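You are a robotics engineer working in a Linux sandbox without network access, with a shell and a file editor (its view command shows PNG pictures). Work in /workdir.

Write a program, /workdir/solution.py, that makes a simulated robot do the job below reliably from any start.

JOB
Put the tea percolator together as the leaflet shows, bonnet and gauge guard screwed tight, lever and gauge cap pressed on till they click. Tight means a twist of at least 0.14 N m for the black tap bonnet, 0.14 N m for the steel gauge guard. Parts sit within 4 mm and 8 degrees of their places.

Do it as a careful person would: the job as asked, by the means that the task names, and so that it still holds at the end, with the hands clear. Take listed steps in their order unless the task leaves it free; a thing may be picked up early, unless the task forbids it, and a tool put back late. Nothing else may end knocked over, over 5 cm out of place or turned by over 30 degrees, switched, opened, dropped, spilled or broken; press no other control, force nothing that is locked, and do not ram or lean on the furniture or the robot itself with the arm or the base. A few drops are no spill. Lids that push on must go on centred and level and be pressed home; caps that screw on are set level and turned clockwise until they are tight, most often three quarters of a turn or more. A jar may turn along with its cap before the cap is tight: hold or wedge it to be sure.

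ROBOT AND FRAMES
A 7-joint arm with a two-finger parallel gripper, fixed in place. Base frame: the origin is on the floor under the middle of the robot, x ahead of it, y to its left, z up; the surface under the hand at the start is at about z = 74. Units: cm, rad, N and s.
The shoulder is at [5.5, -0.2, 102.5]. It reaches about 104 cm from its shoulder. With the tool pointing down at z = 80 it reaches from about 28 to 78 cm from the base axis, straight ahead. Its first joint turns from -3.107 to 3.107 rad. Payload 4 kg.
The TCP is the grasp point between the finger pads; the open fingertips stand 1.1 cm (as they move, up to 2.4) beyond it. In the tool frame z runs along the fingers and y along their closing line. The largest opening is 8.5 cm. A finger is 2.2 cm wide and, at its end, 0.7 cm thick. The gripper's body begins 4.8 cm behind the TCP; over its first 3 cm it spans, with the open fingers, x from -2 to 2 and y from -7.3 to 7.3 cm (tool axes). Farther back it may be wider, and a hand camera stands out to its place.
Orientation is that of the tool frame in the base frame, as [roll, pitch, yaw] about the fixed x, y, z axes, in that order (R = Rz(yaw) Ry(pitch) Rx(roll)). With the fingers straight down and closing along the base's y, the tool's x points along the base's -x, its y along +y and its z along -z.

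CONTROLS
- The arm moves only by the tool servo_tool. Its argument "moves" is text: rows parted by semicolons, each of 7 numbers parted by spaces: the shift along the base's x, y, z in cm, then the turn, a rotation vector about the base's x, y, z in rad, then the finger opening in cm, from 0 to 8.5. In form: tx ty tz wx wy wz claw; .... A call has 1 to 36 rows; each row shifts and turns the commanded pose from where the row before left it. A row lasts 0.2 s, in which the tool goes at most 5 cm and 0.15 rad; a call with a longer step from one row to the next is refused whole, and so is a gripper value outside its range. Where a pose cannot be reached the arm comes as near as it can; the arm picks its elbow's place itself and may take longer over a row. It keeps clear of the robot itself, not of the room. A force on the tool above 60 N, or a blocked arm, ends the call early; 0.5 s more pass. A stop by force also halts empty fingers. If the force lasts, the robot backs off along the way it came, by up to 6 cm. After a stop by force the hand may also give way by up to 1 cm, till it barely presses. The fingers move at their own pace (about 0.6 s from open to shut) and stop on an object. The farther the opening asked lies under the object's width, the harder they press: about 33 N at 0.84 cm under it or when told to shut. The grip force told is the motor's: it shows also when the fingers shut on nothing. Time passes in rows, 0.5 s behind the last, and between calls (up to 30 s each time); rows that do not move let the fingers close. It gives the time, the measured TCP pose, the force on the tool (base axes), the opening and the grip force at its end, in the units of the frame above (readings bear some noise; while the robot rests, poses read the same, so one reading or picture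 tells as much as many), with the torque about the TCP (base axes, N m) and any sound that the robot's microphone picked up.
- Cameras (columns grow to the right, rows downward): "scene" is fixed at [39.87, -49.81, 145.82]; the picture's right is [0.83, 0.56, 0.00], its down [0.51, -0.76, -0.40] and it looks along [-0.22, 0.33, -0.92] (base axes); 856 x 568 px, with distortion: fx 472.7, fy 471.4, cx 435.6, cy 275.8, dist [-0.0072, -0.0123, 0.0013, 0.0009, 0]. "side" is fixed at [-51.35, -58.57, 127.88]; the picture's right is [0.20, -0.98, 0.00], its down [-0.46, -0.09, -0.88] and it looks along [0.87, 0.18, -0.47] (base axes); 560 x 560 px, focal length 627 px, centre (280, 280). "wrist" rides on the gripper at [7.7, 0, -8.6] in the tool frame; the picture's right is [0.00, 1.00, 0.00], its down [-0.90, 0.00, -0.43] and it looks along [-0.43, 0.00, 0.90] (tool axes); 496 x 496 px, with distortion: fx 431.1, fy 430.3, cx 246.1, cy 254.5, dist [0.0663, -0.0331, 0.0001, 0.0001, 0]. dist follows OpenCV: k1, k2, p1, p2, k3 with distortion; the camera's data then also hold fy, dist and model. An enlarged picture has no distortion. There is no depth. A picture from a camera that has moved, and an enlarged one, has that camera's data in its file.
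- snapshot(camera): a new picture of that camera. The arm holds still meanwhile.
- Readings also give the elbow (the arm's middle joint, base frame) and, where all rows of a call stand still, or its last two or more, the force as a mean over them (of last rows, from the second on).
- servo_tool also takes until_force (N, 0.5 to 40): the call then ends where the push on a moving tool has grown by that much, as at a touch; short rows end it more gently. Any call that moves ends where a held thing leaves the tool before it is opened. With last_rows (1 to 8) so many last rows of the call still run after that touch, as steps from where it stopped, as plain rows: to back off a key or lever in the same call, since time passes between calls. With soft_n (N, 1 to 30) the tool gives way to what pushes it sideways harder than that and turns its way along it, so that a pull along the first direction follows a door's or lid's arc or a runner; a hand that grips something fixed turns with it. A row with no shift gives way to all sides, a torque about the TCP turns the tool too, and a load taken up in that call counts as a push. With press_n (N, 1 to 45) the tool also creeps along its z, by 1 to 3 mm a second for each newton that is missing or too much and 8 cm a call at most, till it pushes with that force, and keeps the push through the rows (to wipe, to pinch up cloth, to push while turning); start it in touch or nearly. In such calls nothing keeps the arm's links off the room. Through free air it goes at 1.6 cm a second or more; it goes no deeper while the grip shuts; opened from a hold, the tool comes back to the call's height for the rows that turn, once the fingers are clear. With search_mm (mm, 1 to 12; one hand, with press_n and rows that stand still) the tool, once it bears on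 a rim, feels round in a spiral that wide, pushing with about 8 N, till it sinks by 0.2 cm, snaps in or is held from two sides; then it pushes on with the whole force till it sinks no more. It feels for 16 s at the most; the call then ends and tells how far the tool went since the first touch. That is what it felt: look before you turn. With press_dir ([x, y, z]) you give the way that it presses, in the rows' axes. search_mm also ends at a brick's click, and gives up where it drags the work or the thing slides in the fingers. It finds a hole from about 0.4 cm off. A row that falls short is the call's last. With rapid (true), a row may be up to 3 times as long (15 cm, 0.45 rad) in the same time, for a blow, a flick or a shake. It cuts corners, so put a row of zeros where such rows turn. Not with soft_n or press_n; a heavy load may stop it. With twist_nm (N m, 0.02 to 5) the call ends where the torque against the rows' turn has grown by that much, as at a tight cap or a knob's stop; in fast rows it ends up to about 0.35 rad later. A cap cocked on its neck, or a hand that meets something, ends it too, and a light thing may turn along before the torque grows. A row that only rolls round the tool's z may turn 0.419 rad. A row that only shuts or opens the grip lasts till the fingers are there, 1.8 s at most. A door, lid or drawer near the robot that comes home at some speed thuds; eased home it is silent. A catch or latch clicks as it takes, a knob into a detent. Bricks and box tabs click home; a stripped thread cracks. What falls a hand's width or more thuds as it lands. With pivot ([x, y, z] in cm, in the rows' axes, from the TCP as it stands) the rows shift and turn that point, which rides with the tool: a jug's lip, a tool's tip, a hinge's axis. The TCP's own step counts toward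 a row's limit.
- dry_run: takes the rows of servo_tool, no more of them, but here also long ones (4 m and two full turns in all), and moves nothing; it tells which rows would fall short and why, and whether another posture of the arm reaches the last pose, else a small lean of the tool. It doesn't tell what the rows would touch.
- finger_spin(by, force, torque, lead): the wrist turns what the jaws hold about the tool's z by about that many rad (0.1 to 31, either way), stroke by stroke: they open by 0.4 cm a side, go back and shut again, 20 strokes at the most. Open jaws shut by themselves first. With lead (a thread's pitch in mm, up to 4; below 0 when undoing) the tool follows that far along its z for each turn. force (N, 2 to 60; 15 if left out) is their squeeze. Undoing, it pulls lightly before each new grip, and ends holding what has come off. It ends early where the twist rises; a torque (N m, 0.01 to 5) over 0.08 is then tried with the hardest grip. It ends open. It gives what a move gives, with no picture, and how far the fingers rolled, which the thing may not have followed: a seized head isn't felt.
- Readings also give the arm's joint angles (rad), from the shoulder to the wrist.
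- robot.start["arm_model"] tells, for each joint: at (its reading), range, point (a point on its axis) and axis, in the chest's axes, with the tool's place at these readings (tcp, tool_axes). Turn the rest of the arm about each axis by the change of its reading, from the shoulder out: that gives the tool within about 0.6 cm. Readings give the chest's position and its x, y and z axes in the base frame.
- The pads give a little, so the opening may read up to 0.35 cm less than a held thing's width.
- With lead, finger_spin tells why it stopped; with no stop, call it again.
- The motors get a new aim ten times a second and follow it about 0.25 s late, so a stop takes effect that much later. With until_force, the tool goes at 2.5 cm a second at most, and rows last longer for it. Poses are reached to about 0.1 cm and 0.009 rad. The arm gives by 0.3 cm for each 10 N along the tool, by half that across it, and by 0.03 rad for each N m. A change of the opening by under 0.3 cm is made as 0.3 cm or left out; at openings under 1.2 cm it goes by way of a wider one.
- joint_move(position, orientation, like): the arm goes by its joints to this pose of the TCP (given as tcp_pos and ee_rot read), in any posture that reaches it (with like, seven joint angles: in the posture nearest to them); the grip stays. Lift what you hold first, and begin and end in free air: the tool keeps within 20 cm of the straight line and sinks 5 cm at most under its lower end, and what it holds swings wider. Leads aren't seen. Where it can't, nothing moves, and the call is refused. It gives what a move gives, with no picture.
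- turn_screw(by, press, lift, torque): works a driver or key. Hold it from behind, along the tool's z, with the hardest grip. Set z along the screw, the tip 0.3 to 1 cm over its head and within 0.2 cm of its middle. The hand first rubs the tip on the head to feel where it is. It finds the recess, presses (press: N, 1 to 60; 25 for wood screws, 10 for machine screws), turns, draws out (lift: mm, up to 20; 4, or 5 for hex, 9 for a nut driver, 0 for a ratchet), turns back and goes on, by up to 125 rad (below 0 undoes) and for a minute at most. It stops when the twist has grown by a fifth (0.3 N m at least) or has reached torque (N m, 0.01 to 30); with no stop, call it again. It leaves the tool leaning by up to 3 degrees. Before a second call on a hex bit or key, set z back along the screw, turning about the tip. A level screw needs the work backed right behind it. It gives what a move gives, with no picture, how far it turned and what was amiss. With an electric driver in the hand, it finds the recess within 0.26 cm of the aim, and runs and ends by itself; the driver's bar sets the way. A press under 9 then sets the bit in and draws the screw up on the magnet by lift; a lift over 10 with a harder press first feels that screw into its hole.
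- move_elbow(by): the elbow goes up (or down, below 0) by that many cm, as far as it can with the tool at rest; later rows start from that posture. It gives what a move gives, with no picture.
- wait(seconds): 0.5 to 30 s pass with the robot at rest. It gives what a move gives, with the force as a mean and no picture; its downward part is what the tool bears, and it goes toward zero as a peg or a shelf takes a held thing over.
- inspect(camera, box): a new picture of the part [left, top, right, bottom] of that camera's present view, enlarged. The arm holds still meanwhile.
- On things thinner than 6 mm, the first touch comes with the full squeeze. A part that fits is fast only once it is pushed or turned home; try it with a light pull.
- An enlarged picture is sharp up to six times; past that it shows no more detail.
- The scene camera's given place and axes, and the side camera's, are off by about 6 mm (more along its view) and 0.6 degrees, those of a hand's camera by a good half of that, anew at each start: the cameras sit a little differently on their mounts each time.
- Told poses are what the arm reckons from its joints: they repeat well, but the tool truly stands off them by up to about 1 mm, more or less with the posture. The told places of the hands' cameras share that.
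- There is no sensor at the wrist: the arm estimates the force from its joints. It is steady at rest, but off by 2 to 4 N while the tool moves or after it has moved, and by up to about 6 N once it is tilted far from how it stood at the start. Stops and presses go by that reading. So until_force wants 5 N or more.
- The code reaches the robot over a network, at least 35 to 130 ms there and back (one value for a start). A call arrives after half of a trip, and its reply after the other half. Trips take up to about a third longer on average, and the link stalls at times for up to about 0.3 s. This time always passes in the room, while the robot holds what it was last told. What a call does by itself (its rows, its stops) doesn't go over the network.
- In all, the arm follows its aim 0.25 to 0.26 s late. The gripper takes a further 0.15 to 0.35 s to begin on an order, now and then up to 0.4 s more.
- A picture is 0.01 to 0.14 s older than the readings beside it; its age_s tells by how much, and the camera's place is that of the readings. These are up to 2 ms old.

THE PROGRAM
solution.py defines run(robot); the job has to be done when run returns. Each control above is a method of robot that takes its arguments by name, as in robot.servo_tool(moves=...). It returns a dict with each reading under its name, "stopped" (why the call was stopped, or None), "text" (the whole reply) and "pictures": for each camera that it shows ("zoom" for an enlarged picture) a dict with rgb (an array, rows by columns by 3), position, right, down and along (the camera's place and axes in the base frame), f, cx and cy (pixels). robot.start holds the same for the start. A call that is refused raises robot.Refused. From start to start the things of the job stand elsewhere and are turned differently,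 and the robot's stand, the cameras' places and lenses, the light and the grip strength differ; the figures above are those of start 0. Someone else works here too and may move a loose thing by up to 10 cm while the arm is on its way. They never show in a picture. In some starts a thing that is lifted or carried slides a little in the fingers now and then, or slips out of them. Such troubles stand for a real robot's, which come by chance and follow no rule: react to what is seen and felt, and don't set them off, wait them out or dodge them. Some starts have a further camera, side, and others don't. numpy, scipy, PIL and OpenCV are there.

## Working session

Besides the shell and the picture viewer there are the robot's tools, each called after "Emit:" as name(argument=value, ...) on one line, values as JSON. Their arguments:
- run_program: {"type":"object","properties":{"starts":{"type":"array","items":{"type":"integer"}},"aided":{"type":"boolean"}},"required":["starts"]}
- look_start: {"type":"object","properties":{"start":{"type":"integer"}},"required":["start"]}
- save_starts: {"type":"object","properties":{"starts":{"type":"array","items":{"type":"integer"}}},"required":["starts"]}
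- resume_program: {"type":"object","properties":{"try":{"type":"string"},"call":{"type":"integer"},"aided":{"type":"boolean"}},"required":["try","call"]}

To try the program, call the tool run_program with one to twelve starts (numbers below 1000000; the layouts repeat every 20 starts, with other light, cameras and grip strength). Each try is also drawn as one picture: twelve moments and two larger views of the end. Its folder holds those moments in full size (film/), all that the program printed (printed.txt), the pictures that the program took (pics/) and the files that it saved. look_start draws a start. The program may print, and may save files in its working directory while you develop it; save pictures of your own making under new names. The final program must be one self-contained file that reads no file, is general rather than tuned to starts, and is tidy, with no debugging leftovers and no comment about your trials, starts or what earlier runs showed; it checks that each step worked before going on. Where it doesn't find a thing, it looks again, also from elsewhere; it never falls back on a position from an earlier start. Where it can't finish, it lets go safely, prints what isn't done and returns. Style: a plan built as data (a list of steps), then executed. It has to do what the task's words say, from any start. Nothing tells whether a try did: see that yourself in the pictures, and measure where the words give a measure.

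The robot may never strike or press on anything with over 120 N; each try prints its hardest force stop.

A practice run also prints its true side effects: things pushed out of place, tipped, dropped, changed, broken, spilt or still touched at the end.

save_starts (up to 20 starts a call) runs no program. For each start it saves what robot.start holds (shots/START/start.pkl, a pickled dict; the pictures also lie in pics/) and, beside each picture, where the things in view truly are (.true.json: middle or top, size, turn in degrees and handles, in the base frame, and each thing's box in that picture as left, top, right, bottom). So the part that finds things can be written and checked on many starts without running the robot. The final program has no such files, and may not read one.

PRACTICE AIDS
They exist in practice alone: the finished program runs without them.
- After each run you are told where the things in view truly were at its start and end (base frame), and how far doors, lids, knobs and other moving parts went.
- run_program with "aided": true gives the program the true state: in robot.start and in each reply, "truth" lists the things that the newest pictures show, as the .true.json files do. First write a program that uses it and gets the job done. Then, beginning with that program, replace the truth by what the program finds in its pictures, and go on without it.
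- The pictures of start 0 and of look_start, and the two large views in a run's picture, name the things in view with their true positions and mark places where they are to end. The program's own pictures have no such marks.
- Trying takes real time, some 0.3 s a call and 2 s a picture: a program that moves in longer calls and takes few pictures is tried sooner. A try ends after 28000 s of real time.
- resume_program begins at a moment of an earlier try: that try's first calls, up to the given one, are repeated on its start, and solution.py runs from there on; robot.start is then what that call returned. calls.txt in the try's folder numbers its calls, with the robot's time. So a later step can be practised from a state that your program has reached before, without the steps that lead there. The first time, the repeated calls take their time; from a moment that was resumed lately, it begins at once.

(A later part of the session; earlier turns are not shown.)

```bash
cd /workdir; ls; wc -l src/*.py; cat build.sh; cat src/a_base.py src/z_log.py src/b_shapes.py
```

```text
__pycache__
build.sh
dev
pics
runs
shots
solution.py
src
start0
   67 src/a_base.py
  174 src/b_shapes.py
   45 src/c2_search.py
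  165 src/c_vision.py
  169 src/d_arm.py
   39 src/e_common.py
   47 src/e_exp1.py
    8 src/e_exp2.py
   13 src/e_exp3.py
   22 src/e_exp4.py
   14 src/e_exp5.py
  349 src/f_job.py
   51 src/z_log.py
 1163 total
#!/bin/bash
cd /workdir/src; cat a_base.py z_log.py b_shapes.py c_vision.py c2_search.py d_arm.py "$@" > ../solution.py; python3 -m py_compile ../solution.py
"""Puts the tea percolator together in the order of its leaflet. Units: cm, rad, N."""
from dataclasses import dataclass, field

import cv2
import numpy as np
from scipy.optimize import least_squares
from scipy.spatial.transform import Rotation

UP = np.array([0., 0., 1.])


class Trouble(Exception):
    """Something did not go as it should."""


def turn(vector):
    return Rotation.from_rotvec(vector).as_matrix()


def turn_between(start, end):
    return Rotation.from_matrix(end @ start.T).as_rotvec()


def wrap(angle):
    return (angle + np.pi) % (2 * np.pi) - np.pi


def heading(vector):
    return np.arctan2(vector[1], vector[0])


def tool(azimuth, lean=0.):
    """Fingers down, the hand camera on the side `azimuth`, the hand leaning to that side."""
    return turn(azimuth * UP) @ turn([0, lean, 0]) @ np.diag([1., -1, -1])


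# An outline is an array of edge points, each with the edge's direction.

def line(a, b, n=12):
    a, b = np.array(a, float), np.array(b, float)
    along = (np.arange(n)[:, None] + .5) / n
    return np.hstack([a + along * (b - a), np.tile((b - a) / np.linalg.norm(b - a), (n, 1))])


def circle(r, z, n=48):
    t = (np.arange(n) + .5) / n * 2 * np.pi
    return np.stack([r * np.cos(t), r * np.sin(t), z + 0 * t, -np.sin(t), np.cos(t), 0 * t], 1)


def polygon(corners, n=12):
    return np.vstack([line(a, b, n) for a, b in zip(corners, corners[1:] + corners[:1])])


def rectangle(x, y, z, n=12):
    return polygon([(x, y, z), (-x, y, z), (-x, -y, z), (x, -y, z)], n)


def placed(outline, p, R=np.eye(3)):
    return np.hstack([outline[:, :3] @ R.T + p, outline[:, 3:] @ R.T])


def sight_lines(points, eye):
    """Points on the way from each point to the eye."""
    ray = eye - points
    ray /= np.linalg.norm(ray, axis=1, keepdims=True)
    return points[:, None] + ray[:, None] * np.geomspace(.06, 16, 48)[:, None]


import pickle, time
np.set_printoptions(suppress=True, linewidth=220, precision=3)
class Log:
    def __init__(s): s.f = None; s.n = 0; s.k = 0; s.truth = {}; s.shots = []; s.t0 = time.time(); s.quiet = False
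    def say(s, *a):
        if s.quiet: return
        if s.f is None: s.f = open('log.txt', 'w')
        print(*[np.round(x, 3) if isinstance(x, (float, np.floating)) else x for x in a], file=s.f, flush=True)
    def call(s, kind, arm, options, n):
        r = arm.reply
        skip = ('clock','tcp_pos','ee_rot','contact_force','moment','width','gripper_force','joint angles','elbow','chest position','chest axes',"joints allow a turn about the tool's z of")
        extra = [l for l in r['text'].split('\n') if l.split(':')[0] not in skip and l.strip() and l != r['stopped']]
        s.say('  ', '#%d' % s.n, kind, n, options or '', np.round(arm.p, 2), 'err', np.round(arm.p - arm.aim_p, 2), np.round(turn_between(arm.aim_R, arm.R), 3), 'F', r['contact_force'], 'M', r['moment'], 'w', r['width'], r['gripper_force'], 'q7', round(arm.q[6], 2), 't', r['clock'], *(['|', str(r['stopped']).split('; the commanded pose')[0], extra] if extra or r['stopped'] else []))
    def shot(s, shot, pic):
        if s.quiet: return
        shot.n = s.n
        if 'position' not in pic: cv2.imwrite('pano%03d.jpg' % s.n, np.clip(shot.rgb, 0, 255).astype(np.uint8)[..., ::-1], [cv2.IMWRITE_JPEG_QUALITY, 97])
        s.shots.append(dict({k: v for k, v in pic.items() if k != 'rgb'}, n=s.n, truth={k: (v.get('centre'), v.get('yaw'), v.get('tilt'), v['n']) for k, v in s.truth.items()}, eye=shot.eye, axes=shot.axes, hand=shot.hand))
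        pickle.dump(s.shots, open('shots.pkl', 'wb'))
    def draw(s, shots, outlines, name):
        if s.quiet: return
        ims = []
        for shot, E in zip(shots, outlines):
            im = (255 * (shot.rgb / 255) ** .7).astype(np.uint8)
            for u in shot.pixels(E[:, :3]):
                if np.abs(u).max() < 5000: cv2.circle(im, tuple(np.round(u * 8).astype(int)), 7, (0, 255, 0), -1, cv2.LINE_AA, 3)
            ims.append(im)
        cv2.imwrite('o%03d_%s.jpg' % (s.n, name.replace(' ', '_')), np.hstack(ims)[..., ::-1])
    def wrap(s, robot):
        log = s
        class Proxy:
            start = robot.start; Refused = robot.Refused
            def __getattr__(self, name):
                def call(**k):
                    r = getattr(robot, name)(**k); log.n += 1; log.note(r); return r
                return call
        s.note(robot.start); return Proxy()
    def note(s, r):
        t = r.get('truth')
        if t:
            if isinstance(t, dict): t = t.get('things', [])
            for th in t:
                old = s.truth.get(th['name'])
                if old and 'tray' not in th['name'] and 'centre' in th and (np.linalg.norm(np.subtract(old['centre'], th['centre'])) > .25 or abs(old.get('tilt', 0) - th.get('tilt', 0)) > 2):
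                    s.say('MOVED', th['name'], old['centre'], old.get('yaw'), old.get('tilt'), '#%d' % old['n'], '->', th['centre'], th.get('yaw'), th.get('tilt'), '#%d' % s.n)
                s.truth[th['name']] = dict(th, n=s.n)
    def true(s, name):
        for k, v in s.truth.items():
            if k.split()[-1] == name.split()[-1]: return v
LOG = Log()

@dataclass
class Shape:
    """A turned part, as (radius, height) from its foot up, with further rings and edges on it."""
    profile: list
    rings: list = ()
    edges: np.ndarray = field(default_factory=lambda: np.zeros((0, 6)))

    @property
    def height(self):
        return max(self.profile[-1][1], self.edges[:, 2].max(initial=0))

    def holds(self, points):
        r, z = np.array(self.profile).T
        radius = np.interp(points[..., 2], z + 1e-4 * np.arange(len(z)), r, 0, 0)
        return np.hypot(points[..., 0], points[..., 1]) < radius - .012

    def all_edges(self, eye):
        edges = [circle(r, z) for r, z in [*self.profile, *self.rings]] + [self.edges]
        for (r0, z0), (r1, z1) in zip(self.profile, self.profile[1:]):
            if z1 - z0 > .5:
                cosine = (r0 + (eye[2] - z0) * (r1 - r0) / (z1 - z0)) / (np.hypot(*eye[:2]) + 1e-6)
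                for side in (1, -1) if abs(cosine) < .98 else ():
                    a = heading(eye) + side * np.arccos(cosine)
                    out = np.array([np.cos(a), np.sin(a), 0])
                    edges.append(line(r0 * out + z0 * UP, r1 * out + z1 * UP, int(min(24, 4 + 5 * (z1 - z0)))))
        return np.vstack(edges)

    def outline(self, eye):
        """The edges that show from `eye`, in the shape's own frame."""
        edges = self.all_edges(eye)
        return edges[~self.holds(sight_lines(edges[:, :3], eye)).any(1)]

    def skin(self):
        rings = [circle(r0 + t * (r1 - r0), z0 + t * (z1 - z0), int(12 + 8 * max(r0, r1)))
                 for (r0, z0), (r1, z1) in zip(self.profile, self.profile[1:])
                 for t in np.linspace(0, 1, 2 + int(np.hypot(r1 - r0, z1 - z0)))]
        return np.vstack(rings + [self.edges])[:, :3]


class Lever(Shape):
    """A cone with a flat blade on it, whose faces look along x."""

    def holds(self, points):
        x, y, z = np.abs(points[..., 0]), np.abs(points[..., 1]), points[..., 2]
        return super().holds(points) | ((x < .4) & (y < .85 + .1 * (z - 2.7)) & (z > 2.7) & (z < 6.1))


class Pan(Shape):
    """A flat box with slats across it, long along y."""

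    def holds(self, points):
        return (np.abs(points - UP) < (2.7, 5.4, .95)).all(-1)

    def all_edges(self, eye):
        return self.edges


def blade():
    sides = [line((x, .9 * s, 2.8), (x, 1.25 * s, 5.8), 12) for x in (-.47, .47) for s in (1, -1)]
    return np.vstack(sides + [rectangle(.47, .95, 6.2, 10)])


def pan_edges():
    def rounded(x, y, z, c=.6):
        return [line((s * x, c - y, z), (s * x, y - c, z), 30) for s in (1, -1)] + \
               [line((c - x, s * y, z), (x - c, s * y, z), 20) for s in (1, -1)]
    return np.vstack(rounded(2.8, 5.5, 2) + rounded(2.8, 5.5, .1))


SHAPES = {
    'drip pan': Pan([(0, 0), (0, 2)], edges=pan_edges()),
    'valve cup': Shape([(.8, 0), (.97, .3), (.97, 3)], [(.79, 3)]),
    'plunger': Shape([(.6, 0), (.6, 2), (.4, 2), (.4, 5.45), (.3, 5.6)]),
    'bonnet': Shape([(2, 0), (2, 2.16), (1.86, 2.53)], [(.47, 2.75)]),
    'lever': Lever([(1.2, 0), (.93, 2.7)], edges=blade()),
    'seal': Shape([(.52, 0), (.6, .11), (.61, 1.46), (.5, 1.6)], [(.29, 1.6)]),
    'guard': Shape([(1.5, 0), (1.49, 1.56), (1.05, 1.89), (1.03, 8.94), (.97, 9)], [(.84, 9)]),
    'tube': Shape([(.6, 0), (.6, 8.5), (.52, 8.6)], [(.39, 8.6)]),
    'cap': Shape([(1.4, 0), (1.41, 1.24), (1.15, 2.8), (.9, 3.1)]),
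    'stem': Shape([(2.4, 0), (2.4, .44), (.5, 1.37), (.5, 7.3), (1.1, 7.3), (1.1, 7.5), (.5, 7.5), (.5, 12.58),
                   (.38, 12.8)]),
    'basket': Shape([(4.52, .3), (4.52, 4)], [(4.41, 4), (.9, 4), (.56, 4)]),
    'cover': Shape([(4.7, .4), (4.7, .55), (1.08, .6), (1.08, 2.4), (.9, 2.6)]),
    'lid': Shape([(7.8, 1.16), (1.56, 2.85), (1.6, 4.57), (1.31, 4.9)]),
}

# The body's frame stands on the table under the pot's axis, its x along the pipe toward the tap.
POT, GAUGE, TAP = 0., 11.65, 17.75
RIM = 22.5


@dataclass
class Thing:
    shape: Shape
    p: np.ndarray
    R: np.ndarray = field(default_factory=lambda: np.eye(3))

    def local(self, points):
        return (points - self.p) @ self.R

    def skin(self):
        return self.shape.skin() @ self.R.T + self.p

    @property
    def middle(self):
        return self.p + self.R[:, 2] * self.shape.height / 2


class Body(Shape):
    """The pot with its handles, its pipe and the plate under it."""

    def holds(self, points):
        x, y, z = points[..., 0], points[..., 1], points[..., 2]
        r = np.hypot(x, y)
        return (((r < 7.55) & ((r > 7.1) | (z < 7.9)) & (z < RIM - .2))
                | ((np.hypot(x - TAP, y) < 1.6) & (z > 8.5) & (z < 12.1))
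                | ((np.hypot(y, z - 9.8) < .7) & (x > 7.5) & (x < TAP)))

    def skin(self):
        posts = [Shape([(r, low), (r, high)]).skin() + (x, 0, 0)
                 for x, r, low, high in ((POT, 7.7, 0, RIM), (TAP, 1.7, 7, 12.2), (GAUGE, 1, 8, 11.85))]
        handles = [rectangle(2.6, 10.95, z, 24)[:, :3] for z in (17.5, 19.5)]
        return np.vstack(posts + handles + [self.edges[:, :3]])


def body_edges():
    plate = [line((8, y, .6), (21.2, y, .6), 24) for y in (-6.1, 6.1)] + [line((21.35, -6, .6), (21.35, 6, .6), 24)]
    pipe = [line((GAUGE + 1.1, y, 9.8), (TAP - 1.8, y, 9.8), 10) for y in (-.8, .8)]
    sockets = [placed(circle(r, z, 24), (x, 0, 0)) for x, r, z in ((TAP, 1.6, 12.2), (TAP, 1.19, 12.2), (GAUGE, 1, 11.85))]
    return np.vstack(plate + pipe + sockets)


BODY = Body([(7.67, RIM - .15)], [(3.3, 8.9), (2.89, 8.9)], body_edges())


def fingertip(width):
    """How far the fingertips stand beyond the TCP."""
    return 2.4 - 5.83 + np.sqrt(5.83 ** 2 - (width / 2 - .55) ** 2)


def hand_boxes(width):
    """The hand as boxes (low corner, high corner) in the tool frame."""
    g, tip, elbow = width / 2, fingertip(width), min(6.1 + .2 * width, 7.4)
    finger = [((-1.1, g, tip - 3.75), (1.1, g + .68, tip)),
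              ((-.75, g, tip - 3.75), (.75, g + 1.35, tip - .65)),
              ((-1.35, g, tip - 5.6), (1.35, g + 3, tip - 3.9)),
              ((-.6, g, tip - 7.5), (.6, (g + 3.6 + elbow) / 2, tip - 5.3)),
              ((-.6, g, -9.3), (.6, elbow, tip - 7.3)),
              ((-2, g, -10.3), (2, max(g + 1.4, 3), tip - 6.1))]
    other = [((x0, -y1, z0), (x1, -y0, z1)) for (x0, y0, z0), (x1, y1, z1) in finger]
    rest = [((-2, -4.4, -10.3), (2, 4.4, -4.8)), ((-3.75, -3.75, -35), (3.75, 3.75, -10.3)),
            ((-5.45, -1.7, -12.1), (-3.2, 1.7, -8.45)), ((6.4, -2.2, -11.7), (9.6, 2.2, -8.5)),
            ((3.7, -1.5, -12.8), (7, 1.5, -10.3)), ((0, -4.5, -16.6), (7.5, 4.5, -14))]
    return np.array(finger + other + rest)


def room(points, p, R, width):
    """The least distance between the hand and the points."""
    boxes, local = hand_boxes(width), ((points - p) @ R)[:, None]
    outside = np.maximum(boxes[:, 0] - local, local - boxes[:, 1])
    return (np.linalg.norm(np.maximum(outside, 0), axis=2) + np.minimum(outside.max(2), 0)).min()


def pad_edges(width):
    gap, root = width / 2 + .017, fingertip(width) - 3.72
    edges = []
    for s in (1, -1):
        edges += [line((x, s * y, root + start), (x, s * y, root + 3), 16)
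                  for x, y, start in ((1.1, gap + .154, .1), (1.1, gap + .661, .1), (-1.1, gap, .9))]
        edges += [line((1.1, s * (gap + y), z), (1.1, s * (gap + .61), z), 8)
                  for y, z in ((.05, root + 3.409), (.2, root))]
    return np.vstack(edges)
```

```bash
cd /workdir; cat src/c_vision.py src/c2_search.py src/d_arm.py
```

```text
class Shot:
    """A picture with its camera."""

    def __init__(self, picture, eye=None, axes=None):
        self.rgb = picture['rgb'].astype(np.float32)
        if eye is None:
            eye = np.array(picture['position'], float)
            axes = Rotation.from_matrix(np.array([picture[k] for k in ('right', 'down', 'along')]).T).as_matrix()
        self.eye, self.axes = eye, axes
        self.focal = np.array([picture['f'], picture.get('fy', picture['f'])])
        self.centre = np.array([picture['cx'], picture['cy']])
        self.dist = np.array(picture.get('dist', np.zeros(5)), float)
        self.tones = np.sqrt(self.rgb + 8) * 20
        smooth = cv2.GaussianBlur(self.tones, (0, 0), 1.)
        self.slopes = cv2.Sobel(smooth, cv2.CV_32F, 1, 0) / 8, cv2.Sobel(smooth, cv2.CV_32F, 0, 1) / 8
        self.hand = None

    def pixels(self, points):
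        local = (np.asarray(points) - self.eye) @ self.axes
        xy = local[..., :2] / np.maximum(local[..., 2:], 1e-3)
        if self.dist.any():
            k1, k2, p1, p2, k3 = self.dist
            x, y = xy[..., 0], xy[..., 1]
            r2 = np.minimum(x * x + y * y, 1.5)
            gain = 1 + r2 * (k1 + r2 * (k2 + r2 * k3))
            xy = np.stack([x * gain + 2 * p1 * x * y + p2 * (r2 + 2 * x * x),
                           y * gain + p1 * (r2 + 2 * y * y) + 2 * p2 * x * y], -1)
        return xy * self.focal + self.centre

    def per_cm(self, point):
        return self.focal[0] / ((point - self.eye) @ self.axes[:, 2])

    def inside(self, uv, margin=3):
        return ((uv > margin) & (uv < np.array(self.rgb.shape[1::-1]) - 1 - margin)).all(-1)

    def sample(self, uv, image=None):
        uv = uv.astype(np.float32)
        return cv2.remap(self.rgb if image is None else image, uv[..., 0], uv[..., 1], cv2.INTER_LINEAR,
                         borderMode=cv2.BORDER_REPLICATE)

    def normals(self, outline):
        uv = self.pixels(outline[:, :3])
        tangent = self.pixels(outline[:, :3] + .01 * outline[:, 3:]) - uv
        return uv, tangent[:, ::-1] * (1, -1) / (np.linalg.norm(tangent, axis=1, keepdims=True) + 1e-9)

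    def match(self, outline, reach):
        """For each outline point the nearest clear edge across it: place, normal and weight."""
        uv, normal = self.normals(outline)
        steps = np.arange(-reach, reach + .01, .25)
        at = uv[:, None] + steps[:, None] * normal[:, None]
        gx, gy = (self.sample(at, slope) for slope in self.slopes)
        strength = np.linalg.norm(gx * normal[:, :1, None] + gy * normal[:, 1:, None], axis=2)
        peak = np.zeros(strength.shape, bool)
        peak[:, 1:-1] = (strength[:, 1:-1] >= strength[:, :-2]) & (strength[:, 1:-1] > strength[:, 2:])
        best = np.arange(len(uv)), (peak * strength / (strength + 4) * np.exp(-.5 * (steps / reach) ** 2)).argmax(1)
        weight = strength[best] ** 2 / ((gx[best] ** 2 + gy[best] ** 2).sum(1) + 4)
        return at[best], normal, weight * (peak[best] & self.inside(uv))

    def best_shift(self, outline, span):
        """The shift of up to `span` pixels that lays the outline best on edges, and how well."""
        uv, normal = self.normals(outline)
        gx, gy = self.slopes
        energy = (gx * gx + gy * gy).sum(2) + 4
        a, b = (np.pad(layer.sum(2) / energy, span) for layer in (gx * gx - gy * gy, 2 * gx * gy))
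        total, seen = np.zeros((2 * span + 1,) * 2, np.float32), self.inside(uv)
        for (u, v), (x, y) in zip(np.round(uv[seen]).astype(int), normal[seen].astype(np.float32)):
            at = np.s_[v:v + 2 * span + 1, u:u + 2 * span + 1]
            total += (x * x - y * y) * a[at] + 2 * x * y * b[at]
        v, u = np.unravel_index(total.argmax(), total.shape)
        return np.array([u - span, v - span]), total.max() / max(seen.sum(), 1)

    def on_level(self, uv, z):
        """Where the sight line through a pixel meets the height z."""
        matrix = np.array([[self.focal[0], 0, self.centre[0]], [0, self.focal[1], self.centre[1]], [0, 0, 1]])
        xy = cv2.undistortPoints(np.array(uv, float).reshape(1, 1, 2), matrix, self.dist).ravel()
        ray = self.axes @ np.r_[xy, 1]
        return self.eye + ray * (z - self.eye[2]) / ray[2]

    def unhidden(self, points, others=()):
        """Which points are in the picture and behind neither the fingers nor the other things."""
        way = sight_lines(points, self.eye)
        free = self.inside(self.pixels(points))
        for thing in others:
            free &= ~thing.shape.holds(thing.local(way)).any(1)
        if self.hand:
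            p, R, width = self.hand
            eye, local = (self.eye - p) @ R, (points - p) @ R
            for low, high in hand_boxes(width)[[0, 1, 2, 6, 7, 8]]:
                a, b = (low - local) / (eye - local + 1e-9), (high - local) / (eye - local + 1e-9)
                enter, leave = np.minimum(a, b).max(1), np.maximum(a, b).min(1)
                free &= (enter > leave) | (leave < .01)
        return free


def fit(shots, outlines, pose, start, spread, reaches=(8, 5, 3, 2)):
    """Lays outlines on the pictures' edges. pose(x, shot) places them; x stays near `start`.

    outlines(x, shot) gives what the shot shows, in the frame that pose places. Returns x and the share that fits.
    """
    start, spread = np.array(start, float), np.array(spread, float)
    x = start.copy()
    for reach in reaches:
        views = [(shot, outlines(x, shot)) for shot in shots]
        views = [(shot, edges, *shot.match(placed(edges, *pose(x, shot)), reach)) for shot, edges in views if len(edges)]
        if not views:
            return x, 0.
        weight = np.concatenate([view[-1] for view in views])

        def misses(y):
            return np.concatenate([((shot.pixels(placed(edges, *pose(y, shot))[:, :3]) - at) * normal).sum(1)
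                                   for shot, edges, at, normal, _ in views])

        def costs(d):
            r = np.sqrt(weight) * misses(start + d * spread) * 4 / reach
            return np.r_[np.sign(r) * np.sqrt(np.log1p(r * r)) * reach / 2.8, d]

        x = start + least_squares(costs, (x - start) / spread, max_nfev=12).x * spread
    return x, float(np.mean(weight * (np.abs(misses(x)) < 1.6)))


def seen_edges(thing, shot, others=()):
    edges = thing.shape.outline(thing.local(shot.eye))
    return edges[shot.unhidden(placed(edges, thing.p, thing.R)[:, :3], others)]


def find_near(shots, thing, span, others=(), rise=.01, spin=1e-4):
    """The thing's pose near the one supposed: up to `span` aside, about `rise` up and `spin` turned."""
    first, p = shots[0], thing.p
    edges = placed(seen_edges(thing, first, others), thing.p, thing.R)
    if len(edges) < 8:
        return thing, 0.
    middle = edges[:, :3].mean(0)
    shift, _ = first.best_shift(edges, int(min(span * first.per_cm(middle), 150)) + 1)
    p = p + first.on_level(first.pixels(middle) + shift, middle[2]) - middle

    def pose(x, _=None):
        return p + x[:3], turn(x[3] * UP) @ thing.R

    x, share = fit(shots, lambda x, shot: seen_edges(Thing(thing.shape, *pose(x)), shot, others), pose,
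                   np.zeros(4), (.3, .3, rise, spin), (5, 3, 2))
    return Thing(thing.shape, *pose(x)), share


def find_ring(shots, centre, inner, outer, span):
    """The middle of a flat ring: edges along both rims, none between them."""
    step = (outer - inner) / 14
    n, m = int((outer + .1) / step), int(span / step)
    y, x = np.mgrid[-n:n + 1, -n:n + 1] * step
    r, angle = np.hypot(x, y), np.arctan2(y, x)
    rims = sum(np.exp(-.5 * ((r - q) / step) ** 2) / q for q in (inner, outer))
    band = 1. * ((r > inner + 2.5 * step) & (r < outer - 2.5 * step))
    kernels = rims * np.cos(2 * angle) / rims.sum(), rims * np.sin(2 * angle) / rims.sum(), -band / band.sum()
    y, x = np.mgrid[-n - m:n + m + 1, -n - m:n + m + 1] * step
    total = 0
    for shot in shots:
        image = cv2.GaussianBlur(shot.sample(shot.pixels(centre + np.stack([x, y, 0 * x], -1))), (0, 0), .8)
        gx, gy = cv2.Sobel(image, cv2.CV_32F, 1, 0) / 8, cv2.Sobel(image, cv2.CV_32F, 0, 1) / 8
        a, b = (gx * gx - gy * gy).sum(2), (2 * gx * gy).sum(2)
        size = np.hypot(a, b)
        total += sum(cv2.filter2D(layer / (size + 16), -1, kernel.astype(np.float32))
                     for layer, kernel in zip((a, b, size), kernels))[n:-n, n:-n] / len(shots)
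    v, u = np.unravel_index(total.argmax(), total.shape)
    return centre + ((u - m) * step, (v - m) * step, 0), float(total.max())


class Area:
    """A square of the table, as a grid, with the pictures that show it."""

    def __init__(self, shots, centre, half, step):
        self.shots, self.step, self.levels = shots, step, {}
        y, x = np.mgrid[-half:half:step, -half:half:step]
        self.grid = np.stack([x + centre[0], y + centre[1], 0 * x], -1).astype(np.float32)

    def level(self, z):
        """The direction of the edges, as a doubled angle, if they all lay at height z."""
        if z not in self.levels:
            total, count = 0, 0
            for shot in self.shots:
                uv = shot.pixels(self.grid + z * UP)
                flat = cv2.GaussianBlur(shot.sample(uv, shot.tones), (0, 0), .8)
                gx, gy = cv2.Sobel(flat, cv2.CV_32F, 1, 0) / 8, cv2.Sobel(flat, cv2.CV_32F, 0, 1) / 8
                a, b, seen = (gx * gx - gy * gy).sum(2), (2 * gx * gy).sum(2), shot.inside(uv)
                total, count = total + np.stack([a, b]) * seen / (np.hypot(a, b) + 9), count + seen
            self.levels[z] = (total / np.maximum(count, 1) ** .7).astype(np.float32)
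        return self.levels[z]

    def agreement(self, edges):
        """How well the level edges lie on edges of the pictures, for each place of the grid."""
        n, total = int(np.abs(edges[:, :2]).max() / self.step) + 2, 0
        for z in np.unique(edges[:, 2]):
            part = edges[edges[:, 2] == z]
            u, v = np.round(part[:, :2] / self.step).astype(int).T + n
            doubled = 2 * np.arctan2(part[:, 4], part[:, 3])
            for layer, weights in zip(self.level(round(z, 2)), (-np.cos(doubled), -np.sin(doubled))):
                kernel = np.zeros((2 * n + 1, 2 * n + 1), np.float32)
                np.add.at(kernel, (v, u), weights / len(edges))
                total = total + cv2.filter2D(layer, -1, kernel, borderType=cv2.BORDER_CONSTANT)
        return total

    def candidates(self, edges, z, count, yaws=(0.,)):
        """The likeliest places and turns for a thing with these level edges that stands at height z."""
        maps = np.array([self.agreement(placed(edges, z * UP, turn(yaw * UP))) for yaw in yaws])
        best, found = maps.max(0), []
        for _ in range(count):
            v, u = np.unravel_index(best.argmax(), best.shape)
            found.append((self.grid[v, u] + z * UP, yaws[maps[:, v, u].argmax()], float(best[v, u])))
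            cv2.circle(best, (int(u), int(v)), int(1.2 / self.step), -1, -1)
        return found


class Arm:
    """The arm with its gripper and its hand camera."""

    def __init__(self, robot):
        self.robot, self.model = robot, robot.start['arm_model']
        self.read(robot.start)
        self.heard = []
        self.aim_p, self.aim_R, self.opening = self.p, self.R, min(self.width, 8.5)
        self.lens = Shot(robot.start['pictures']['wrist'])
        self.eye, self.axes = np.array([7.69, 0, -8.72]), self.R.T @ self.lens.axes
        self.base = np.array(robot.start['chest position']) + self.model['point'][0]

    def read(self, reply):
        self.p, self.R = np.array(reply['tcp_pos']), Rotation.from_euler('xyz', reply['ee_rot']).as_matrix()
        self.q, self.width = np.array(reply['joint angles']), reply['width']
        self.force, self.reply = np.array(reply['contact_force']), reply
        return reply

    def rebase(self):
        self.aim_p, self.aim_R = self.p, self.R

    def send(self, rows, **options):
        for first in range(0, len(rows), 36):
            part = np.round(rows[first:first + 36], 4)
            text = '; '.join(' '.join(f'{value:.4f}' for value in row) for row in part)
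            reply = self.read(self.robot.servo_tool(moves=text, **options))
            for row in part:
                self.aim_p, self.aim_R = self.aim_p + row[:3], turn(row[3:6]) @ self.aim_R
            LOG.call('servo', self, options, len(part))  #DEV
            self.heard += [row for row in reply['text'].split('\n') if row.startswith('heard')]
            if reply['stopped'] or 'press_n' in options or np.linalg.norm(self.aim_p - self.p) > .3:
                self.rebase()
            if reply['stopped']:
                break
        return reply

    def move(self, p=None, R=None, opening=None, step=4., swing=.14, rest=0, **options):
        """A straight move in rows of `step` cm and `swing` rad at most, then `rest` rows at rest."""
        shift = np.zeros(3) if p is None else p - self.aim_p
        spin = np.zeros(3) if R is None else turn_between(self.aim_R, R)
        self.opening = self.opening if opening is None else float(np.clip(opening, 0, 8.5))
        n = int(max(1, np.ceil(np.linalg.norm(shift) / step), np.ceil(np.linalg.norm(spin) / swing)))
        return self.send([[*shift / n, *spin / n, self.opening]] * n + [[0] * 6 + [self.opening]] * rest, **options)

    def settle(self, p, R, within=.06):
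        """Moves until the readings show the pose."""
        for _ in range(4):
            if np.linalg.norm((p - self.p)[:2]) < within and abs(p[2] - self.p[2]) < 3 * within:
                break
            self.move(self.aim_p + p - self.p, R, rest=1)

    def forward(self, q):
        p, R = np.array(self.model['tcp']), np.array(self.model['tool_axes']).T
        for i in reversed(range(7)):
            Q, point = turn(np.array(self.model['axis'][i]) * (q[i] - self.model['at'][i])), self.model['point'][i]
            p, R = point + Q @ (p - point), Q @ R
        return p + self.robot.start['chest position'], R

    def outward(self, p):
        return heading(p - self.base)

    def posture(self, p, R, bend=.1):
        """Joint angles for the pose with the elbow up, or None if it is out of reach."""
        azimuth = self.outward(p - 31 * R[:, 2])
        liked = np.array([azimuth, .3, 0, 1.7, 0, 1.15, wrap(heading(R[:, 0]) - azimuth)])
        low, high = (np.array(self.model['range']) + (.08, -.08)).T

        def misses(q):
            at, axes = self.forward(q)
            return np.r_[at - p, 30 * turn_between(R, axes), (q - liked) * (.05, .005, .05, .005, .025, .005, .005)]

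        best = least_squares(misses, np.clip(liked, low + .01, high - .01), bounds=(low, high), max_nfev=30)
        return best.x if np.linalg.norm(best.fun[:6]) < .05 and best.x[3] > bend else None

    def within_reach(self, p, R):
        """The place itself, or one nearer to the robot at which the elbow is still well bent."""
        inward = np.r_[(self.base - p)[:2], 0]
        for share in np.arange(0, .5, .03):
            if self.posture(p + share * inward, R, .55) is not None:
                return p + share * inward
        return p

    def jump(self, p, R):
        """Goes by the joints, or in a straight line where that is refused."""
        q, angles = self.posture(p, R), Rotation.from_matrix(R).as_euler('xyz')
        if q is None:
            raise Trouble('a pose is out of reach')
        try:
            reply = self.read(self.robot.joint_move(position=p.tolist(), orientation=angles.tolist(), like=q.tolist()))
        except self.robot.Refused as why:
            LOG.say('REFUSED', why, self.p, p, q)  #DEV
            roll = q[6] - self.q[6] + wrap(self.outward(p) - self.outward(self.p))
            self.move((p + self.p) / 2, turn(roll / 2 * UP) @ self.aim_R)
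            return self.move(p, R)
        self.aim_p, self.aim_R = p, R
        LOG.call('jump', self, {}, 0)  #DEV
        if reply['stopped']:
            self.rebase()
        return reply

    def shot(self, picture):
        shot = Shot(picture, self.p + self.R @ self.eye, self.R @ self.axes)
        shot.hand = self.p, self.R, self.width
        LOG.shot(shot, picture)  #DEV
        return shot

    def snapshot(self):
        return self.shot(self.robot.snapshot(camera='wrist')['pictures']['wrist'])

    def zoom(self, points, margin=0.):
        """An enlarged picture round the points, with `margin` cm to spare."""
        lens, points = self.lens, np.atleast_2d(points)
        lens.eye, lens.axes = self.p + self.R @ self.eye, self.R @ self.axes
        uv, size = lens.pixels(points), np.array(lens.rgb.shape[1::-1])
        half = np.clip(np.ptp(uv, axis=0).max() / 2 + margin * lens.per_cm(points.mean(0)), 42, size.min() / 2)
        middle = np.clip((uv.min(0) + uv.max(0)) / 2, half, size - half)
        box = np.r_[middle - half, middle + half].astype(int).tolist()
        return self.shot(self.robot.inspect(camera='wrist', box=box)['pictures']['zoom'])

    def panorama(self):
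        """The whole view at twice the detail, pieced together from four enlarged pictures."""
        size, focal = 2 * self.lens.rgb.shape[0], 2 * self.lens.focal[0]
        eye, axes = self.p + self.R @ self.eye, self.R @ self.axes
        v, u = np.mgrid[:size, :size] - (size - 1) / 2
        points = eye + np.stack([u, v, focal + 0 * u], -1) @ axes.T
        rgb, total = 0, 1e-6
        for left, top in (0, 0), (0, .46), (.46, 0), (.46, .46):
            box = (np.array([left, top, left + .54, top + .54]) * size / 2).astype(int).tolist()
            tile = self.shot(self.robot.inspect(camera='wrist', box=box)['pictures']['zoom'])
            uv = tile.pixels(points)
            weight = np.clip(np.minimum(uv, np.array(tile.rgb.shape[1::-1]) - 1 - uv).min(-1, keepdims=True), 1e-3, 60)
            rgb, total = rgb + weight * tile.sample(uv), total + weight
        return self.shot(dict(rgb=rgb / total, f=focal, cx=(size - 1) / 2, cy=(size - 1) / 2))

    def overhead(self, eye):
        """The pose in which the camera looks straight down from `eye`."""
        R = tool(self.outward(eye), np.arcsin(self.axes[0, 2]))
        return eye - R @ self.eye, R

    def calibrate(self):
        """Corrects the camera's mount by the finger pads in its pictures."""
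        shots = []
        for width, z in (5, .3), (8.5, -.3):
            self.move(opening=width, rest=5)
            shots += [self.zoom(self.p + self.R @ (1.1, side * (width / 2 + .3), z), 2.5) for side in (1, -1)]

        def pose(x, shot):
            p, R, _ = shot.hand
            return p + R @ x[:3], R @ turn(x[3:])

        def edges(_, shot):
            return pad_edges(shot.hand[2])

        guesses = []
        for depth in np.arange(-1.2, 1.21, .15):
            x = np.r_[-depth * self.eye / np.linalg.norm(self.eye), 0, 0, 0]
            (a, good_a), (b, good_b) = (s.best_shift(placed(edges(x, s), *pose(x, s)), 70) for s in shots[:2])
            x[:3] += self.axes[:, :2] @ (a + b) / 2 / shots[0].per_cm(self.p)
            guesses.append((good_a + good_b - .01 * np.abs(a - b).sum(), x))
        x, spread = max(guesses, key=lambda guess: guess[0])[1], (.5, .5, .5, .006, .006, .006)
        x, _ = fit(shots[:2], edges, pose, x, spread, (12, 8, 5))
        x, share = fit(shots, edges, pose, x, spread, (6, 3, 2))
        LOG.say('calib', x, share, max(g[0] for g in guesses))  #DEV
        LOG.draw(shots, [placed(edges(x, s), *pose(x, s)) for s in shots], 'calib')  #DEV
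        if share > .3:
            self.eye, self.axes = turn(-x[3:]) @ (self.eye - x[:3]), turn(-x[3:]) @ self.axes
        return share > .3
```

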